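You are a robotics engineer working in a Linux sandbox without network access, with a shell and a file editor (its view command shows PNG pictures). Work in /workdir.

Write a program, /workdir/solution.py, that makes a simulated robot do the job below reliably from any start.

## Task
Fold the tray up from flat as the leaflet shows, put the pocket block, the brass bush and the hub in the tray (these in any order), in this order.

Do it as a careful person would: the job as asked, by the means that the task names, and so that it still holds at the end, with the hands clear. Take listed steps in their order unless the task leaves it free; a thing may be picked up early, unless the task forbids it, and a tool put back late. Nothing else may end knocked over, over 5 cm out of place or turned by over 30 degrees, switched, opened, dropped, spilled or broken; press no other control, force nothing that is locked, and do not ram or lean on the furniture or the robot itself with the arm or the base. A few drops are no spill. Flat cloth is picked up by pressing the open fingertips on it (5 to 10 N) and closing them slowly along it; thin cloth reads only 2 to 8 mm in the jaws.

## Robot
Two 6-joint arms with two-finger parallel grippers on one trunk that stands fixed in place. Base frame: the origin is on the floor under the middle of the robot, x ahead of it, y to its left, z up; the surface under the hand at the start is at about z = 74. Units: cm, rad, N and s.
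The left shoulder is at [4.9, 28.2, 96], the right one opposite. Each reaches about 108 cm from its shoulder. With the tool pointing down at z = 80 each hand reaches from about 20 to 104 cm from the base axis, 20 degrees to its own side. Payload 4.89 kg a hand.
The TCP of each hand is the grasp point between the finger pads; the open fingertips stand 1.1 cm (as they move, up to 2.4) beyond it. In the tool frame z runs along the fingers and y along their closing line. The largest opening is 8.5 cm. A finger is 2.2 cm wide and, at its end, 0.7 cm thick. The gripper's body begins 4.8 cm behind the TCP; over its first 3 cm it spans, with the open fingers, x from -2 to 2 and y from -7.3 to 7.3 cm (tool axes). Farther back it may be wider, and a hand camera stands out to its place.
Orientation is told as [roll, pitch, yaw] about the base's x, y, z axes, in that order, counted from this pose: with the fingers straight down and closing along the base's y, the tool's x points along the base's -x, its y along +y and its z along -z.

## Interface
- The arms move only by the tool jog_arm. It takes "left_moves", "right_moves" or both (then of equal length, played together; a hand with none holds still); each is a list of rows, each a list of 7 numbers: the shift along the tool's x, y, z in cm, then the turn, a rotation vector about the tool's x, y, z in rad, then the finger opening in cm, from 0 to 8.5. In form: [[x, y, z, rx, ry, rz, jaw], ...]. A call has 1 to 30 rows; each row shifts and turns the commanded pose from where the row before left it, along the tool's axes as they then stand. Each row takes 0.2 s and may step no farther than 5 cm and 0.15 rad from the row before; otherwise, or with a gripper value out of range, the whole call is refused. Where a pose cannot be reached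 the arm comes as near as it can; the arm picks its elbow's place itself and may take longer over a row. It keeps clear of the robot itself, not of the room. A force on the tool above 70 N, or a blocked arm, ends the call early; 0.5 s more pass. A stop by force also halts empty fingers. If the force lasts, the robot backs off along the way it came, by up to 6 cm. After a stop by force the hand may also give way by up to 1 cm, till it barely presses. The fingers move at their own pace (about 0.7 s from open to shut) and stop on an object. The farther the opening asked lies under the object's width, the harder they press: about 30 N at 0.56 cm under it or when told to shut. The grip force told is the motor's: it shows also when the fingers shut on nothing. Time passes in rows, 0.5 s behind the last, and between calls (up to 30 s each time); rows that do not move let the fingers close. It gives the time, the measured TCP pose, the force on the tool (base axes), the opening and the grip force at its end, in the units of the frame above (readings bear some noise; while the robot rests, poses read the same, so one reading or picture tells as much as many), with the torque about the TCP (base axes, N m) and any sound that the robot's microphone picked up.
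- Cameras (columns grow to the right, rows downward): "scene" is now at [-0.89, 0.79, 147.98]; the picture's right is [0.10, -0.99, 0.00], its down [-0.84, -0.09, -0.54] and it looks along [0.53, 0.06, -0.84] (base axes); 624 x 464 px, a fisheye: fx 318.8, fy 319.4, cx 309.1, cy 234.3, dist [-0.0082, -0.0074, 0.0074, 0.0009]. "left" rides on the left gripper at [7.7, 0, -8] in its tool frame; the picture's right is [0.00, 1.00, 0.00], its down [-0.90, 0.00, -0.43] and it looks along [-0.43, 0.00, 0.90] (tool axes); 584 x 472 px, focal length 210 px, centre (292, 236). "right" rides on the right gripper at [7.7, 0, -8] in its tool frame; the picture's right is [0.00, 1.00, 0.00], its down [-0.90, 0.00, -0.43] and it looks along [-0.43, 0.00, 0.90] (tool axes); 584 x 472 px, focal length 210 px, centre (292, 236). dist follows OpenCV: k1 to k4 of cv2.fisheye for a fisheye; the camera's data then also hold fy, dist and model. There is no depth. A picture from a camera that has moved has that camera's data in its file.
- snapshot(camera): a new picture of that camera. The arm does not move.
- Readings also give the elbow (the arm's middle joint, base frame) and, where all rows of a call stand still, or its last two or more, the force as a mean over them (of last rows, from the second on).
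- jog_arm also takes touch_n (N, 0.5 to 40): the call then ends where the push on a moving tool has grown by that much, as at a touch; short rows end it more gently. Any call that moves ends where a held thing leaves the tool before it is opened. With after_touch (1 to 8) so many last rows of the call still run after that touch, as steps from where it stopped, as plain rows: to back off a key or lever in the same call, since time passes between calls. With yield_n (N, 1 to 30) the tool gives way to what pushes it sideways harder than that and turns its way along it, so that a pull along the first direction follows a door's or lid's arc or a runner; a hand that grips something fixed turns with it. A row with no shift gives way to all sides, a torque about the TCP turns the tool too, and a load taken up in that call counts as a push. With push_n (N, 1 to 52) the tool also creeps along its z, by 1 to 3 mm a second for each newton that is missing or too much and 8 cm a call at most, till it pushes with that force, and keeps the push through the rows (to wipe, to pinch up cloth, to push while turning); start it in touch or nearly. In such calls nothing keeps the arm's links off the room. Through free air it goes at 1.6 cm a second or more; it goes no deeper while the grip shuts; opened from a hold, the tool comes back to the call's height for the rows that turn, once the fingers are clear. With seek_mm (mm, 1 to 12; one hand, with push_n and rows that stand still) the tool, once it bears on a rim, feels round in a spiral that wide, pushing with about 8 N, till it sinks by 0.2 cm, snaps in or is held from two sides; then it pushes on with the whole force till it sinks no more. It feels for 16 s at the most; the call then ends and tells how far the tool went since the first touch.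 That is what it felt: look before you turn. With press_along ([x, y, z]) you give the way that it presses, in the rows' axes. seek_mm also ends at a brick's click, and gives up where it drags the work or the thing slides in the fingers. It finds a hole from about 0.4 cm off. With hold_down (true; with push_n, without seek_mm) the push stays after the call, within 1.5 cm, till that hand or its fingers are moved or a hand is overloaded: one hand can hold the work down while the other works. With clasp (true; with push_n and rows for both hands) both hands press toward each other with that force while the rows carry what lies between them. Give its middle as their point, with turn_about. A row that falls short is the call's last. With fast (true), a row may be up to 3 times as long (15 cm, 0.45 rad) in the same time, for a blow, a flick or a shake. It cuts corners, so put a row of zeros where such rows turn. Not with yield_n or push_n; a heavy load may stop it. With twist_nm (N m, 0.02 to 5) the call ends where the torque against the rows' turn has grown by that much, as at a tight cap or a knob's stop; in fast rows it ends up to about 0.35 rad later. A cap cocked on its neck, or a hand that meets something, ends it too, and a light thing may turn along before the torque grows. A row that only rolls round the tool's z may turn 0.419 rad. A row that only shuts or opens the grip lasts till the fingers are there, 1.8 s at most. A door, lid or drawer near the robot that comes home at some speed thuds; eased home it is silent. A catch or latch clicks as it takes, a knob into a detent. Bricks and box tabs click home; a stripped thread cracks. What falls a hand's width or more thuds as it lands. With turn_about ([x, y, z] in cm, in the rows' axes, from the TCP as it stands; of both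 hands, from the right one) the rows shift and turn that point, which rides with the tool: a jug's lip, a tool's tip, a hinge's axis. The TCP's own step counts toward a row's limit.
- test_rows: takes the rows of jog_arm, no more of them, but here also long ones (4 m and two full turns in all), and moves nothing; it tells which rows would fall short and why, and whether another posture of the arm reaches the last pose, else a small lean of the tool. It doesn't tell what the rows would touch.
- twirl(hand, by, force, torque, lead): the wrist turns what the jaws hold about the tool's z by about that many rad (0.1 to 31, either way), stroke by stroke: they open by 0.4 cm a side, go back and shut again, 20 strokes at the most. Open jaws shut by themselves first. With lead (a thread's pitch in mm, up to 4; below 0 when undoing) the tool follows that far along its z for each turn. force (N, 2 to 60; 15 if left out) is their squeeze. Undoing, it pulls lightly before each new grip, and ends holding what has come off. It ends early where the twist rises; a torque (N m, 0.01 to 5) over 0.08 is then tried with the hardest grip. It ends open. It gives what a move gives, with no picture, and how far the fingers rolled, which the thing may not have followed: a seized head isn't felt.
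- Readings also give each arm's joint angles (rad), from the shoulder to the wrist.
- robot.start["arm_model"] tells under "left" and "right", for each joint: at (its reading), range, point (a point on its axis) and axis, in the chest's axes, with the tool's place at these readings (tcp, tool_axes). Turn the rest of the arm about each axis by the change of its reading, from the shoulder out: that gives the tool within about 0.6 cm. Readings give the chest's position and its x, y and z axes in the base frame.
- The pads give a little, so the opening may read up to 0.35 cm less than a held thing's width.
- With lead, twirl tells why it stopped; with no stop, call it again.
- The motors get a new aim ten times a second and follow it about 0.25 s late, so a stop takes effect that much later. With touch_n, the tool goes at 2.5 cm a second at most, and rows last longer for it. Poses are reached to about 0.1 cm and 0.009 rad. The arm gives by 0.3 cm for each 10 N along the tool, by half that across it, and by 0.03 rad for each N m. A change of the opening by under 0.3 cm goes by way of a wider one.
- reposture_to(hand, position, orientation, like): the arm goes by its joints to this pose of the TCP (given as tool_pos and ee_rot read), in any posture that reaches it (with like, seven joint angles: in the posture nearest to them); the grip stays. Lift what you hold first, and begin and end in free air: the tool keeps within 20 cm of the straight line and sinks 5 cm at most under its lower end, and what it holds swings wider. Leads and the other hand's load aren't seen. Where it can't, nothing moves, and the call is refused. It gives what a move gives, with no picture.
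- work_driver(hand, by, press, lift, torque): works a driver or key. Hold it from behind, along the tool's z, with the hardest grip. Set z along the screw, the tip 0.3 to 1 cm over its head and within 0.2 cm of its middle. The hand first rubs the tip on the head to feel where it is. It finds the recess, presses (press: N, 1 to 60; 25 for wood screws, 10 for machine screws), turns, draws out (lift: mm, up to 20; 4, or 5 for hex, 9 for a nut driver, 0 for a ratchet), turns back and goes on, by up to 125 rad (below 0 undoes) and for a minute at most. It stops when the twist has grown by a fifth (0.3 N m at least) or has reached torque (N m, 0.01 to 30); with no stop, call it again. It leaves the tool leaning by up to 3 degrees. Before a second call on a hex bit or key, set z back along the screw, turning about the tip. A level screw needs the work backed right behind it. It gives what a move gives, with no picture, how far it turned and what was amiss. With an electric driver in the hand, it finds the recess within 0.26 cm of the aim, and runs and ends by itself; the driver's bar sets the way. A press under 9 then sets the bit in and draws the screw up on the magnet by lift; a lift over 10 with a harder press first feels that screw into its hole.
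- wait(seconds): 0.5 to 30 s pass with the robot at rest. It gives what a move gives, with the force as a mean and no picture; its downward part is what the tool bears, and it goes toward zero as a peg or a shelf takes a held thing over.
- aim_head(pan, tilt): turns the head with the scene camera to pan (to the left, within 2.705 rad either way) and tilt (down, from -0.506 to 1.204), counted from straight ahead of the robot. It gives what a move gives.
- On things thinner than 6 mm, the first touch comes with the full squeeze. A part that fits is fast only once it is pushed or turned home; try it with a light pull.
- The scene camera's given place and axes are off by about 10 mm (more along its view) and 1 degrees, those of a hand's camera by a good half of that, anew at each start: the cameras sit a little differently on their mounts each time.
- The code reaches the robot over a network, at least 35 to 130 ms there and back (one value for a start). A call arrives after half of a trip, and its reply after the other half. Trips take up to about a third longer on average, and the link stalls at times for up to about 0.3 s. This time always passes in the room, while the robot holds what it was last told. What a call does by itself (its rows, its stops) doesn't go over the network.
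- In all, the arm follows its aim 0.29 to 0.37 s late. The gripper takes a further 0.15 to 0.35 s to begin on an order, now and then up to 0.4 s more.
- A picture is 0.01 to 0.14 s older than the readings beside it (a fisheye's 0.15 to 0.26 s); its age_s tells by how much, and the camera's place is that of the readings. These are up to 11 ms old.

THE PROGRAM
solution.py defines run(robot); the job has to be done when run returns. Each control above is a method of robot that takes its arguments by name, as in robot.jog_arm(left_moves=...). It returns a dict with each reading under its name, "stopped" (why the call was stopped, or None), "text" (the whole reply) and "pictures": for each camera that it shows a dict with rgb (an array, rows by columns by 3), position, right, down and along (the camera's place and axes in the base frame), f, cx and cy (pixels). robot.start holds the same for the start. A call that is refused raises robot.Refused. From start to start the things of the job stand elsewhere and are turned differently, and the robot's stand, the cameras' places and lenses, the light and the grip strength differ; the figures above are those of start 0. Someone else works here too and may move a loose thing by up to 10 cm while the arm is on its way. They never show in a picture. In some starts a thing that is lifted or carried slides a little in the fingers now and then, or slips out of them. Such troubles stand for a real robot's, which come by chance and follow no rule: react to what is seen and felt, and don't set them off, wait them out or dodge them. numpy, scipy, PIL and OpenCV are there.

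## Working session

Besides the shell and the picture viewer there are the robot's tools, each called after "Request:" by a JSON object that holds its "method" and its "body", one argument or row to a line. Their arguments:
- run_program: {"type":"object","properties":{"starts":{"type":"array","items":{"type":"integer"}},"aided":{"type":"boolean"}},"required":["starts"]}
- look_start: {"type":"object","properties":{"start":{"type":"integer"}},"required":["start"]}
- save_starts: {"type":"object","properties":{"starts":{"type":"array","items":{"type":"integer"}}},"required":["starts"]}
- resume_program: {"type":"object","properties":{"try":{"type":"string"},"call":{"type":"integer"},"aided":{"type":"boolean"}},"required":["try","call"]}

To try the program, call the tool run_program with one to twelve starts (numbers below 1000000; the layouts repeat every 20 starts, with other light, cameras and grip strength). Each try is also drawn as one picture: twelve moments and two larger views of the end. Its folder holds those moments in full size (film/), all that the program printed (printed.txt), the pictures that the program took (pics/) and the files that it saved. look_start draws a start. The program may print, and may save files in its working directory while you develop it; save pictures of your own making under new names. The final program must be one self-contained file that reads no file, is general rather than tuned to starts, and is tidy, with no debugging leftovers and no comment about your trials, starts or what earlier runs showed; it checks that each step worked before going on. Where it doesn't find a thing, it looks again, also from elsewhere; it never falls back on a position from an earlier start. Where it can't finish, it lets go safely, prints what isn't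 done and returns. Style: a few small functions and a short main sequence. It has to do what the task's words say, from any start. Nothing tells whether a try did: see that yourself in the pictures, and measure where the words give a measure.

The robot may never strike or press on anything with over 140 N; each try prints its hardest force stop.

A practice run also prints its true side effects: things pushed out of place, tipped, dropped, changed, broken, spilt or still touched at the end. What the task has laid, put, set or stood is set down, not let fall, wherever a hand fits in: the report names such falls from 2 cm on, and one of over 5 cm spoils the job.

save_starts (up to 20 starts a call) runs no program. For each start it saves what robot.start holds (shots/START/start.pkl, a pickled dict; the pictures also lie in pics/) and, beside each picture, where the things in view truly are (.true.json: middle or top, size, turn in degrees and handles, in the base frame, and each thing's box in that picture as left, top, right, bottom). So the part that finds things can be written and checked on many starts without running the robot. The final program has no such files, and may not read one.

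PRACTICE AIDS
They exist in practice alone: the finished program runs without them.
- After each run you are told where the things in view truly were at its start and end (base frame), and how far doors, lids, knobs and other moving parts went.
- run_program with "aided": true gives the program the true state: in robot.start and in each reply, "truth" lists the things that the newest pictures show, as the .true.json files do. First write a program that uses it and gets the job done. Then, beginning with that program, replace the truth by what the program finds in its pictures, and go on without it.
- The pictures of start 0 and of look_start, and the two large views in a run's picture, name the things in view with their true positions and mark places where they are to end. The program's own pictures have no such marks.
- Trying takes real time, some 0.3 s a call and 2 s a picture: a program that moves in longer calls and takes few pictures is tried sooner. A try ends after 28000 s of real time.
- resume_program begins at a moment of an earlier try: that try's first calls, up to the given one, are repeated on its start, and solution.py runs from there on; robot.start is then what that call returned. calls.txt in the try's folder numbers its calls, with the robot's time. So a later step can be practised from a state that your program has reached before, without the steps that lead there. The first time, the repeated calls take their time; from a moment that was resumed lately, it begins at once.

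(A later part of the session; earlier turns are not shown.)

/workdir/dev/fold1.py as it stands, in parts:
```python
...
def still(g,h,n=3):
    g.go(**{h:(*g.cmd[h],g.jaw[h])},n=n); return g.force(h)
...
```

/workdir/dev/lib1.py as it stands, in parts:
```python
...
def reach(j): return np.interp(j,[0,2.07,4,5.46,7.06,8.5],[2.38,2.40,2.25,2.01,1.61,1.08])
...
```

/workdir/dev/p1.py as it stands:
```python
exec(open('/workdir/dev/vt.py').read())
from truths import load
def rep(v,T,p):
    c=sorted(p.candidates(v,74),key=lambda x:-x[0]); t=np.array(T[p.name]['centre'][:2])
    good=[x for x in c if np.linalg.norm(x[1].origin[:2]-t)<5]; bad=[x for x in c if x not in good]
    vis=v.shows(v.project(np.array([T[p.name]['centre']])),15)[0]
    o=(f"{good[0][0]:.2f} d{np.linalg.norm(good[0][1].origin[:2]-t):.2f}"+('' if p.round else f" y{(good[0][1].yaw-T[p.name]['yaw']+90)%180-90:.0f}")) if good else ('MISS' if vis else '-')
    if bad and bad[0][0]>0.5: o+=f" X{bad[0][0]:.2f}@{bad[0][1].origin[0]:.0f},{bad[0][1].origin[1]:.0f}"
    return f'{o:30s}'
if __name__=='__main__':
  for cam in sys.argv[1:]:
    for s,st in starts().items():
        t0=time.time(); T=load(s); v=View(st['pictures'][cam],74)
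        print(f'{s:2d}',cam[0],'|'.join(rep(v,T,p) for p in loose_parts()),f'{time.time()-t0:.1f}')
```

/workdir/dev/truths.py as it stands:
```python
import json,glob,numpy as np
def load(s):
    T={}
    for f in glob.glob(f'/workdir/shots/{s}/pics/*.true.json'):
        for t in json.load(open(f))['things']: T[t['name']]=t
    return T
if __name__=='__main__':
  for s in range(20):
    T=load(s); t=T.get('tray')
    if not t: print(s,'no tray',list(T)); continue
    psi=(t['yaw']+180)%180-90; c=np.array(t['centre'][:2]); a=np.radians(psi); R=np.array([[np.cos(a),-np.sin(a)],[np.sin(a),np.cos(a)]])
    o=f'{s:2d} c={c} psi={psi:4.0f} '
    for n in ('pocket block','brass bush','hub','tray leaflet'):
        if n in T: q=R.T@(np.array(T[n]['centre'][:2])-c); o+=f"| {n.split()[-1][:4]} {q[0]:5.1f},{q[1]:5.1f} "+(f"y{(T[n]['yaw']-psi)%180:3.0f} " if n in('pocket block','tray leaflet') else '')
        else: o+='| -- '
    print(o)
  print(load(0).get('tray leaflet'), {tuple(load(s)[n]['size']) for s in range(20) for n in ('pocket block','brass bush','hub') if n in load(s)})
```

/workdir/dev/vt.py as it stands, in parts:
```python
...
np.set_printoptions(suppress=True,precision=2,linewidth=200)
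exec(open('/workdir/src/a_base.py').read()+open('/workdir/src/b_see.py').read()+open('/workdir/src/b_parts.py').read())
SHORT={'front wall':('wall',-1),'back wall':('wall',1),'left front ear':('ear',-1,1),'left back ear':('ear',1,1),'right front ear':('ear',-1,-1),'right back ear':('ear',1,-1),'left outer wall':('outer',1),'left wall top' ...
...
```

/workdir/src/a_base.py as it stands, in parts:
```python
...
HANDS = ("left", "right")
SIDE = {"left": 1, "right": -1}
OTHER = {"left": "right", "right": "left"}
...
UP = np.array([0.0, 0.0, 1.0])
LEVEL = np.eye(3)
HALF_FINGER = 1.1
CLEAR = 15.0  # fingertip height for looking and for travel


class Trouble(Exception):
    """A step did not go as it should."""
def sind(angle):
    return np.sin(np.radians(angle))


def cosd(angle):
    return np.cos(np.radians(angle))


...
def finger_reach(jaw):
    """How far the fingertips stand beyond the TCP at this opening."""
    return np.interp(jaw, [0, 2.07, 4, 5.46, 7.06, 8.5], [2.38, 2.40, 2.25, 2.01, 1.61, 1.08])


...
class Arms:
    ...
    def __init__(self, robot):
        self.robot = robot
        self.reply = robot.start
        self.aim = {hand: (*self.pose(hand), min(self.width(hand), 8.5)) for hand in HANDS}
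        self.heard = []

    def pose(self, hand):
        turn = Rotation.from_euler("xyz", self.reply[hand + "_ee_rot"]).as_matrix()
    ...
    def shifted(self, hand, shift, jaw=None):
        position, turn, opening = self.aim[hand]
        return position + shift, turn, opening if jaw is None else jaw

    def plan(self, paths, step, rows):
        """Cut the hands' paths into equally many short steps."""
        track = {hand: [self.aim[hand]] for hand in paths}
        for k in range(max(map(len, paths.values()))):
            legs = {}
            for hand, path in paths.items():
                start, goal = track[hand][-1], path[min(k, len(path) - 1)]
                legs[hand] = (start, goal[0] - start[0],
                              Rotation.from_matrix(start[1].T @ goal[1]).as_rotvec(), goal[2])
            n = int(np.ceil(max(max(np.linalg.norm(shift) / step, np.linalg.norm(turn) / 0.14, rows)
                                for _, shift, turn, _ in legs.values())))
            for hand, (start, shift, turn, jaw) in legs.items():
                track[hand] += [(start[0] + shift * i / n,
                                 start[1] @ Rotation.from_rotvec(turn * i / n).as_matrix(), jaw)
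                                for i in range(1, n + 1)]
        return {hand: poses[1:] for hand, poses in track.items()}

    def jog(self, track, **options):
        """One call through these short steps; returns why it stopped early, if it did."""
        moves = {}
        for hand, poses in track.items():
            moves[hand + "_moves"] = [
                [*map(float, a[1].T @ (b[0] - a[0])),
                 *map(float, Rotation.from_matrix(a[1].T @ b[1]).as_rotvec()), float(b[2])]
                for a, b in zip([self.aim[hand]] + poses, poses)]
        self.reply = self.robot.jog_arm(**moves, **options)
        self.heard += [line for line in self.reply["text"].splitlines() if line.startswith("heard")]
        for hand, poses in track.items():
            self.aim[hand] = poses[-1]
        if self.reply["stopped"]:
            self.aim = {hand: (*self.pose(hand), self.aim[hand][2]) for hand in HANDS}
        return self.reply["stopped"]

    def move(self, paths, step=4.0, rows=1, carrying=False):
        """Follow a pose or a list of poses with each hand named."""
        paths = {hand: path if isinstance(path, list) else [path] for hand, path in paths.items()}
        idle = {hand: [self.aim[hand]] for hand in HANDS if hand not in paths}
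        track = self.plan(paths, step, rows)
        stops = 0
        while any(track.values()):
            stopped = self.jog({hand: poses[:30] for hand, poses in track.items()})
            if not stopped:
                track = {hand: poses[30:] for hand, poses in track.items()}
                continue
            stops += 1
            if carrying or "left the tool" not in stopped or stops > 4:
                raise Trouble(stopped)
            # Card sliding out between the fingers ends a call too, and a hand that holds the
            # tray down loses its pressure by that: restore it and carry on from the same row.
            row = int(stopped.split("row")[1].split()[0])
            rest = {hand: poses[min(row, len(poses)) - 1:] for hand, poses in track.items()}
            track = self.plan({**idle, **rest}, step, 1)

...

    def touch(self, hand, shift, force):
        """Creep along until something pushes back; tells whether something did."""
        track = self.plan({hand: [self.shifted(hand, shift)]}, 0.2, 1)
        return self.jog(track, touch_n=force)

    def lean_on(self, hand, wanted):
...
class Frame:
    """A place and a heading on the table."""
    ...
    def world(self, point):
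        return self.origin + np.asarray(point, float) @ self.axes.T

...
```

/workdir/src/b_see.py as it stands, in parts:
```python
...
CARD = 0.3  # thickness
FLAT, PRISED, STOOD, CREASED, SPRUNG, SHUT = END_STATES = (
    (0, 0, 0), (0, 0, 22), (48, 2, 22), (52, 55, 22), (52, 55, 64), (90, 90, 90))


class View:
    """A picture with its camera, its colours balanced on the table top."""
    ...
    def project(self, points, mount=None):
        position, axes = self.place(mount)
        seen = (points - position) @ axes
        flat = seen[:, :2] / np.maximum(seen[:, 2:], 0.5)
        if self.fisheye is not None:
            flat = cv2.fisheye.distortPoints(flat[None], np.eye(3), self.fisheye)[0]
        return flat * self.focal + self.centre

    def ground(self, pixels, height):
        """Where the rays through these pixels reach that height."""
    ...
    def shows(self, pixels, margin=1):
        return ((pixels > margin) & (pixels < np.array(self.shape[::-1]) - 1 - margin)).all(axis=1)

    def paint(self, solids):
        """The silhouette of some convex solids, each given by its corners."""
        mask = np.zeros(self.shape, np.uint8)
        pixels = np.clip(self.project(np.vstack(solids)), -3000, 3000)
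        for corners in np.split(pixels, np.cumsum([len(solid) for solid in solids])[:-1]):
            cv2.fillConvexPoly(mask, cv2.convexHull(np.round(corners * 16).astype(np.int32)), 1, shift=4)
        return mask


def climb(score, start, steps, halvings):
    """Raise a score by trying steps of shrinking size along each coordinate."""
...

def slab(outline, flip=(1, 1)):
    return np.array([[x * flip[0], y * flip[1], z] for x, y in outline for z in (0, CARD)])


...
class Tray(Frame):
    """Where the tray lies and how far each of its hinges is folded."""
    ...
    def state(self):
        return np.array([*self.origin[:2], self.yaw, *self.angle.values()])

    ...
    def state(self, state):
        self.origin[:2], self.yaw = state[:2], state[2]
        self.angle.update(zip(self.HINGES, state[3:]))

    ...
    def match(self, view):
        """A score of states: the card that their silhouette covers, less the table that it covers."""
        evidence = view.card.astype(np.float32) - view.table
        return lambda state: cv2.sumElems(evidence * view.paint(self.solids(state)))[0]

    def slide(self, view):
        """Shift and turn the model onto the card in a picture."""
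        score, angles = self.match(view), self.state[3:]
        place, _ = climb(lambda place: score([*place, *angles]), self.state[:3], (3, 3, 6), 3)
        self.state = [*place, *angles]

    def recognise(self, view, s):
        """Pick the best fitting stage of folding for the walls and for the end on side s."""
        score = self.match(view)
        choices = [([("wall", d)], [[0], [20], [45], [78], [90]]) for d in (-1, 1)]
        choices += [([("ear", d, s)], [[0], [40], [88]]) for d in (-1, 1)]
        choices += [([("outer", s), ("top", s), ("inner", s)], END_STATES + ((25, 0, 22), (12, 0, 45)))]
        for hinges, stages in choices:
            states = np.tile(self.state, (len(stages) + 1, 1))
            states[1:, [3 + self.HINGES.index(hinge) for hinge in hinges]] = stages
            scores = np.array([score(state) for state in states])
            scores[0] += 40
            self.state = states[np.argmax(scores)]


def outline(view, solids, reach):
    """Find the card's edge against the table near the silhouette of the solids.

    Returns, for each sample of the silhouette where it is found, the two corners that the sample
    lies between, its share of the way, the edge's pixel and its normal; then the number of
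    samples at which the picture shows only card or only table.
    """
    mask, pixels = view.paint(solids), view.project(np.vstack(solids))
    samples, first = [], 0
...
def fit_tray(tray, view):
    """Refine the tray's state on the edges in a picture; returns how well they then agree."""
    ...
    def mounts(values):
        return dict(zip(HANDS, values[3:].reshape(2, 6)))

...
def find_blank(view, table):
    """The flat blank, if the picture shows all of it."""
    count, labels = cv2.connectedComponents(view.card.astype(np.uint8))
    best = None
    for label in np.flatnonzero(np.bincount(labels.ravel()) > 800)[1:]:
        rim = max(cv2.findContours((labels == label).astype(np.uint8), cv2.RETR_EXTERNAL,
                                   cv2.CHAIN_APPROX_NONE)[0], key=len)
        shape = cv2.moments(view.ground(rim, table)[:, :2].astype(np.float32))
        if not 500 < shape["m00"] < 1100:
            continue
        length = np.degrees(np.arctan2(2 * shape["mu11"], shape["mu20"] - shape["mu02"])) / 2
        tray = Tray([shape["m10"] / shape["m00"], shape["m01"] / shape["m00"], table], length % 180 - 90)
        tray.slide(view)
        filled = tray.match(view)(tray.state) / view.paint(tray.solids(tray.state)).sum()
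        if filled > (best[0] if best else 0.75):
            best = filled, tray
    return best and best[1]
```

```bash
cd /workdir; cp -r src dev/src_v1; python - <<'E'
# ---- a_base
p='src/a_base.py'; s=open(p).read()
s=s.replace('''HALF_FINGER = 1.1
CLEAR = 15.0  # fingertip height for looking and for travel
''','''HALF_FINGER = 1.1
TABLE = 74.0  # about; the true height is felt
CLEAR = 15.0  # fingertip height for looking and for travel
TRIES = 4
''')
s=s.replace('''        self.heard = []

    def pose''','''        self.base = {hand: np.add(robot.start["chest position"], robot.start["arm_model"][hand]["point"][0])
                     for hand in HANDS}
        self.clicks = 0

    def pose''')
s=s.replace('''    def plan(self, paths, step, rows):''','''    def within_reach(self, hand, pose):
        """The pose, leaned about the fingertips toward the arm's base if the arm is too short."""
        position, turn, jaw = pose
        tip = position + turn[:, 2] * finger_reach(jaw)
        axis = np.cross(UP, self.base[hand] - tip)
        tilt = Rotation.from_rotvec(axis / np.linalg.norm(axis) * 0.5, degrees=True).as_matrix()
        for _ in range(60):
            x, y, z = position - 24.2 * turn[:, 2] - self.base[hand]  # the wrist
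            if np.hypot(np.sqrt(max(x * x + y * y - 13.3 ** 2, 0)) - 10, z) < 79.5:
                break
            turn = tilt @ turn
            position = tip - turn[:, 2] * finger_reach(jaw)
        return position, turn, jaw

    def routes(self, paths):
        """Each hand's pose or list of poses as a list of poses that it can reach."""
        return {hand: [self.within_reach(hand, pose) for pose in (path if isinstance(path, list) else [path])]
                for hand, path in paths.items()}

    def plan(self, paths, step, rows):''')
s=s.replace('''        self.heard += [line for line in self.reply["text"].splitlines() if line.startswith("heard")]
''','''        self.clicks += sum(line.count("click") for line in self.reply["text"].splitlines()
                           if line.startswith("heard"))
''')
s=s.replace('''        paths = {hand: path if isinstance(path, list) else [path] for hand, path in paths.items()}
        idle =''','''        idle =''')
s=s.replace("track = self.plan(paths, step, rows)","track = self.plan(self.routes(paths), step, rows)")
s=s.replace('''        paths = {hand: path if isinstance(path, list) else [path] for hand, path in paths.items()}
        self.move(''','''        paths = self.routes(paths)
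        self.move(''')
s=s.replace('''    def touch(self, hand, shift, force):
        """Creep along until something pushes back; tells whether something did."""
        track = self.plan({hand: [self.shifted(hand, shift)]}, 0.2, 1)
        return self.jog(track, touch_n=force)
''','''    def lower(self, hand, depth, force=5, step=0.2):
        """Creep down until something pushes back; tells whether something did."""
        track = self.plan({hand: [self.shifted(hand, -depth * UP)]}, max(step, depth / 29), 1)
        stopped = self.jog(track, touch_n=force)
        if stopped and "left the tool" in stopped:
            raise Trouble(stopped)
        return bool(stopped)
''')
open(p,'w').write(s)

# ---- b_see
p='src/b_see.py'; s=open(p).read()
s=s.replace('''FLAT, PRISED, STOOD, CREASED, SPRUNG, SHUT = END_STATES = (
    (0, 0, 0), (0, 0, 22), (48, 2, 22), (52, 55, 22), (52, 55, 64), (90, 90, 90))
''','''STAGES = {  # angles at which the hinges may come to rest
    "wall": [[0], [20], [45], [78]],
    "ear": [[0], [40], [88]],
    "end": [[0, 0, 0], [0, 0, 22], [12, 0, 45], [25, 0, 22], [48, 2, 22], [52, 28, 22], [52, 55, 22],
            [52, 55, 64], [90, 90, 90]]}
''')
a=s.index('    def recognise'); b=s.index('def outline')
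s=s[:a]+'''    def recognise(self, view, kind, s):
        """Pick the best fitting stage for the walls, or for the ears or the end on side s."""
        score = self.match(view)
        groups = {"wall": [[("wall", d)] for d in (-1, 1)], "ear": [[("ear", d, s)] for d in (-1, 1)],
                  "end": [[("outer", s), ("top", s), ("inner", s)]]}
        for hinges in groups[kind]:
            states = np.tile(self.state, (len(STAGES[kind]) + 1, 1))
            states[1:, [3 + self.HINGES.index(hinge) for hinge in hinges]] = STAGES[kind]
            scores = np.array([score(state) for state in states])
            scores[0] += 40
            self.state = states[np.argmax(scores)]

    def covers(self, point, margin=0.0):
        """Whether a point is over the tray's floor, that far inside its edges."""
        return bool((np.abs(self.local(point)[:2]) < np.array([6.0, 10.0]) - margin).all())


'''+s[b:]
s=s.replace('''    def paint(self, solids):''','''    def sample(self, image, points):
        """An image's values at these points, and zero where they are out of the picture."""
        pixels = self.project(points)
        column, row = (pixels * self.shows(pixels)[:, None]).round().astype(int).T
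        return image[row, column] * self.shows(pixels)

    def paint(self, solids):''')
open(p,'w').write(s)
E
cat > src/b_parts.py <<'E'


def drum(radius, low, high):
    return np.array([[radius * cosd(a), radius * sind(a), z] for a in range(0, 360, 24) for z in (low, high)])


def grown(mask, size=3):
    return cv2.dilate(mask.astype(np.uint8), np.ones((size, size), np.uint8))


class Part:
    """A loose part: what a camera sees of it, how it is held, and where it goes in the tray."""

    def __init__(self, name, solids, colour, half, width, grip, berth):
        self.name, self.solids, self.colour = name, solids, colour
        self.half, self.width, self.grip, self.berth = np.array(half), width, grip, berth
        self.round = half[0] == half[1]
        self.place = None

    def silhouette(self, view, place):
        return view.paint([place.world(solid) for solid in self.solids])

    def distance(self, points, place=None):
        """How near these points come to the part's footprint."""
        local = np.abs((place or self.place).local(points)[:, :2])
        if self.round:
            return np.linalg.norm(local, axis=1).min() - self.half[0]
        return np.linalg.norm(np.maximum(local - self.half, 0), axis=1).min()

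    def candidates(self, view, table):
        """Blobs of the part's colour on the table or on card, as (how well its shape fits, place)."""
        mask = self.colour(view).astype(np.uint8)
        level = table + np.vstack(self.solids)[:, 2].mean()
        for rim in cv2.findContours(mask, cv2.RETR_EXTERNAL, cv2.CHAIN_APPROX_NONE)[0]:
            if len(rim) < 16 or not view.shows(rim[:, 0]).all():
                continue
            hull = cv2.convexHull(rim)
            shape = cv2.moments(view.ground(hull, level)[:, :2].astype(np.float32))
            if not 3 < shape["m00"] < 90:
                continue
            start = [shape["m10"] / shape["m00"], shape["m01"] / shape["m00"], long_axis(shape)]
            blob = cv2.fillConvexPoly(np.zeros_like(mask), hull, 1)
            around = grown(blob, 11) > grown(blob, 5)

            def overlap(state):
                model = self.silhouette(view, Frame([*state[:2], table], state[2]))
                return cv2.countNonZero(model & blob) / cv2.countNonZero(model | blob)
            if np.hypot(*start[:2]) < 105 and (view.table | view.card)[around].mean() > 0.6 and overlap(start) > 0.4:
                (x, y, yaw), fit = climb(overlap, start, (0.4, 0.4, 0 if self.round else 4), 2)
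                yield fit * cv2.contourArea(rim) / cv2.contourArea(hull), Frame([x, y, table], yaw)

    def spot(self, view, table, least=0.78):
        """Update the part's place if the picture shows it; the farther from its last, the clearer."""
        def worth(candidate):
            fit, place = candidate
            moved = np.linalg.norm(place.origin - self.place.origin) if self.place else 0
            return fit - 0.02 * max(moved - 12, 0)
        best = max(self.candidates(view, table), key=worth, default=None)
        if best is None or worth(best) < least:
            return False
        self.place = best[1]
        return True


def loose_parts():
    def bright(view):
        return (view.light > 1.15) & (np.abs(view.warmth) < 0.25)

    def dark(view):
        return grown((view.light < np.where(view.warmth > -0.17, 0.75, 0.5)) & (view.warmth < 0.17))

    def golden(view):
        return grown((view.yellowness > 0.22) | ((view.light > 1.7) & (view.yellowness > 0.03)))

    block_top = np.array([[x, y, 2.2] for x in (-4, 4) for y in (-2.4, 2.4)])
    return [Part("pocket block", [block_top], bright, half=(4.0, 2.4), width=4.8, grip=0.5, berth=(0, 4.3)),
            Part("hub", [drum(2.7, 0, 0.8), drum(1.45, 0, 2.6)], dark,
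                 half=(2.7, 2.7), width=2.9, grip=1.2, berth=(-2.2, -4.3)),
            Part("brass bush", [drum(1.9, 0, 0.3), drum(1.5, 0, 3.2)], golden,
                 half=(1.9, 1.9), width=3.0, grip=0.8, berth=(3.1, -4.3))]


class Eyes:
    """Takes the pictures, and keeps the places of the tray and the parts up to date."""

    def __init__(self, robot):
        self.robot, self.table, self.mounts = robot, TABLE, {}
        self.tray, self.parts = None, loose_parts()

    def view(self, camera):
        picture = self.robot.snapshot(camera=camera)["pictures"][camera]
        return View(picture, self.table, self.mounts.get(camera, np.zeros(6)))

    def scan(self):
        """Pictures from the head as it turns this way and that."""
        for pan, tilt in ((0, 0.9), (0.45, 0.9), (-0.45, 0.9), (0, 1.15)):
            self.robot.aim_head(pan=pan, tilt=tilt)
            yield self.view("scene")

    def spot_parts(self, view):
        for part in self.parts:
            part.spot(view, self.table)

    def follow_tray(self, hand, kind=None):
        """Update the tray, and hinges of one kind, from a hand's picture; tells if it lay still."""
        tray, before = self.tray, self.tray.state
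        view = self.view(hand)
        for guide in (None, hand, OTHER[hand], "scene"):
            if guide:
                tray.slide(self.view(guide))
                tray.slide(view)
            if kind:
                tray.recognise(view, kind, SIDE[hand])
            if fit_tray(tray, view) > 0.8:
                return bool((np.abs(tray.state - before)[:3] < (0.8, 0.8, 4)).all())
            tray.state = before
        raise Trouble("the tray is not to be made out")
E
python - <<'E'
p='/workdir/src/b_see.py'; s=open(p).read()
s=s.replace('''        length = np.degrees(np.arctan2(2 * shape["mu11"], shape["mu20"] - shape["mu02"])) / 2
        tray = Tray([shape["m10"] / shape["m00"], shape["m01"] / shape["m00"], table], length % 180 - 90)
''','''        tray = Tray([shape["m10"] / shape["m00"], shape["m01"] / shape["m00"], table], long_axis(shape) % 180 - 90)
''').replace('''def slab(''','''def long_axis(shape):
    """The heading of a shape's longer side, from its moments."""
    return np.degrees(np.arctan2(2 * shape["mu11"], shape["mu20"] - shape["mu02"])) / 2


def slab(''').replace("count, labels = cv2.connectedComponents(view.card.astype(np.uint8))","labels = cv2.connectedComponents(view.card.astype(np.uint8))[1]")
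open(p,'w').write(s)
E
python dev/p1.py scene; python dev/p1.py left right | grep -E "MISS|X0\.[789]"
```

```text
 0 s 0.96 d0.71 y5                 |0.90 d0.68                    |0.89 d1.10                     0.2
 1 s 0.93 d0.81 y-1                |MISS                          |0.86 d0.63                     0.1
 2 s 0.89 d1.45 y-1                |0.88 d1.61                    |0.85 d1.11 X0.51@6,61          0.1
 3 s 0.90 d2.01 y1                 |0.92 d1.54                    |0.84 d1.50                     0.1
 4 s 0.94 d1.26 y2 X0.66@88,-40    |0.91 d0.29                    |0.84 d0.35                     0.2
 5 s 0.85 d0.06 y-0                |0.87 d0.49                    |0.87 d0.39                     0.1
 6 s 0.84 d2.24 y1 X0.63@96,-35    |0.91 d3.82                    |0.87 d3.81                     0.1
 7 s 0.91 d1.52 y2 X0.63@89,-43    |0.92 d1.50                    |0.87 d1.41                     0.1
 8 s 0.95 d0.26 y0                 |0.93 d0.64                    |0.83 d0.80                     0.1
 9 s 0.89 d0.15 y-1 X0.66@94,-45   |0.90 d0.45                    |0.86 d0.88                     0.1
10 s 0.86 d1.18 y-2                |0.94 d0.68                    |0.80 d0.87 X0.63@6,58          0.1
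11 s 0.84 d2.23 y0                 |0.88 d0.62                    |0.89 d1.50                     0.1
12 s 0.89 d2.49 y-2 X0.66@92,-36   |0.94 d0.47                    |0.81 d0.78                     0.1
13 s 0.87 d1.77 y-1                |0.91 d1.23                    |0.87 d1.20                     0.1
14 s 0.89 d1.05 y-0 X0.61@96,-35   |0.95 d1.67                    |0.81 d1.12                     0.2
15 s 0.90 d1.59 y-1 X0.60@88,-41   |0.88 d0.46                    |0.85 d0.41                     0.1
16 s 0.85 d1.98 y2 X0.66@96,-34    |0.93 d2.21                    |0.86 d2.07                     0.2
17 s 0.89 d3.98 y-1                |0.91 d2.55                    |0.84 d2.51                     0.1
18 s 0.92 d1.24 y2                 |0.93 d1.81                    |0.87 d1.60                     0.1
19 s 0.88 d2.50 y0                 |0.94 d2.65                    |0.84 d1.79                     0.1
 6 l MISS                          |0.90 d0.51                    |-                              0.0
```

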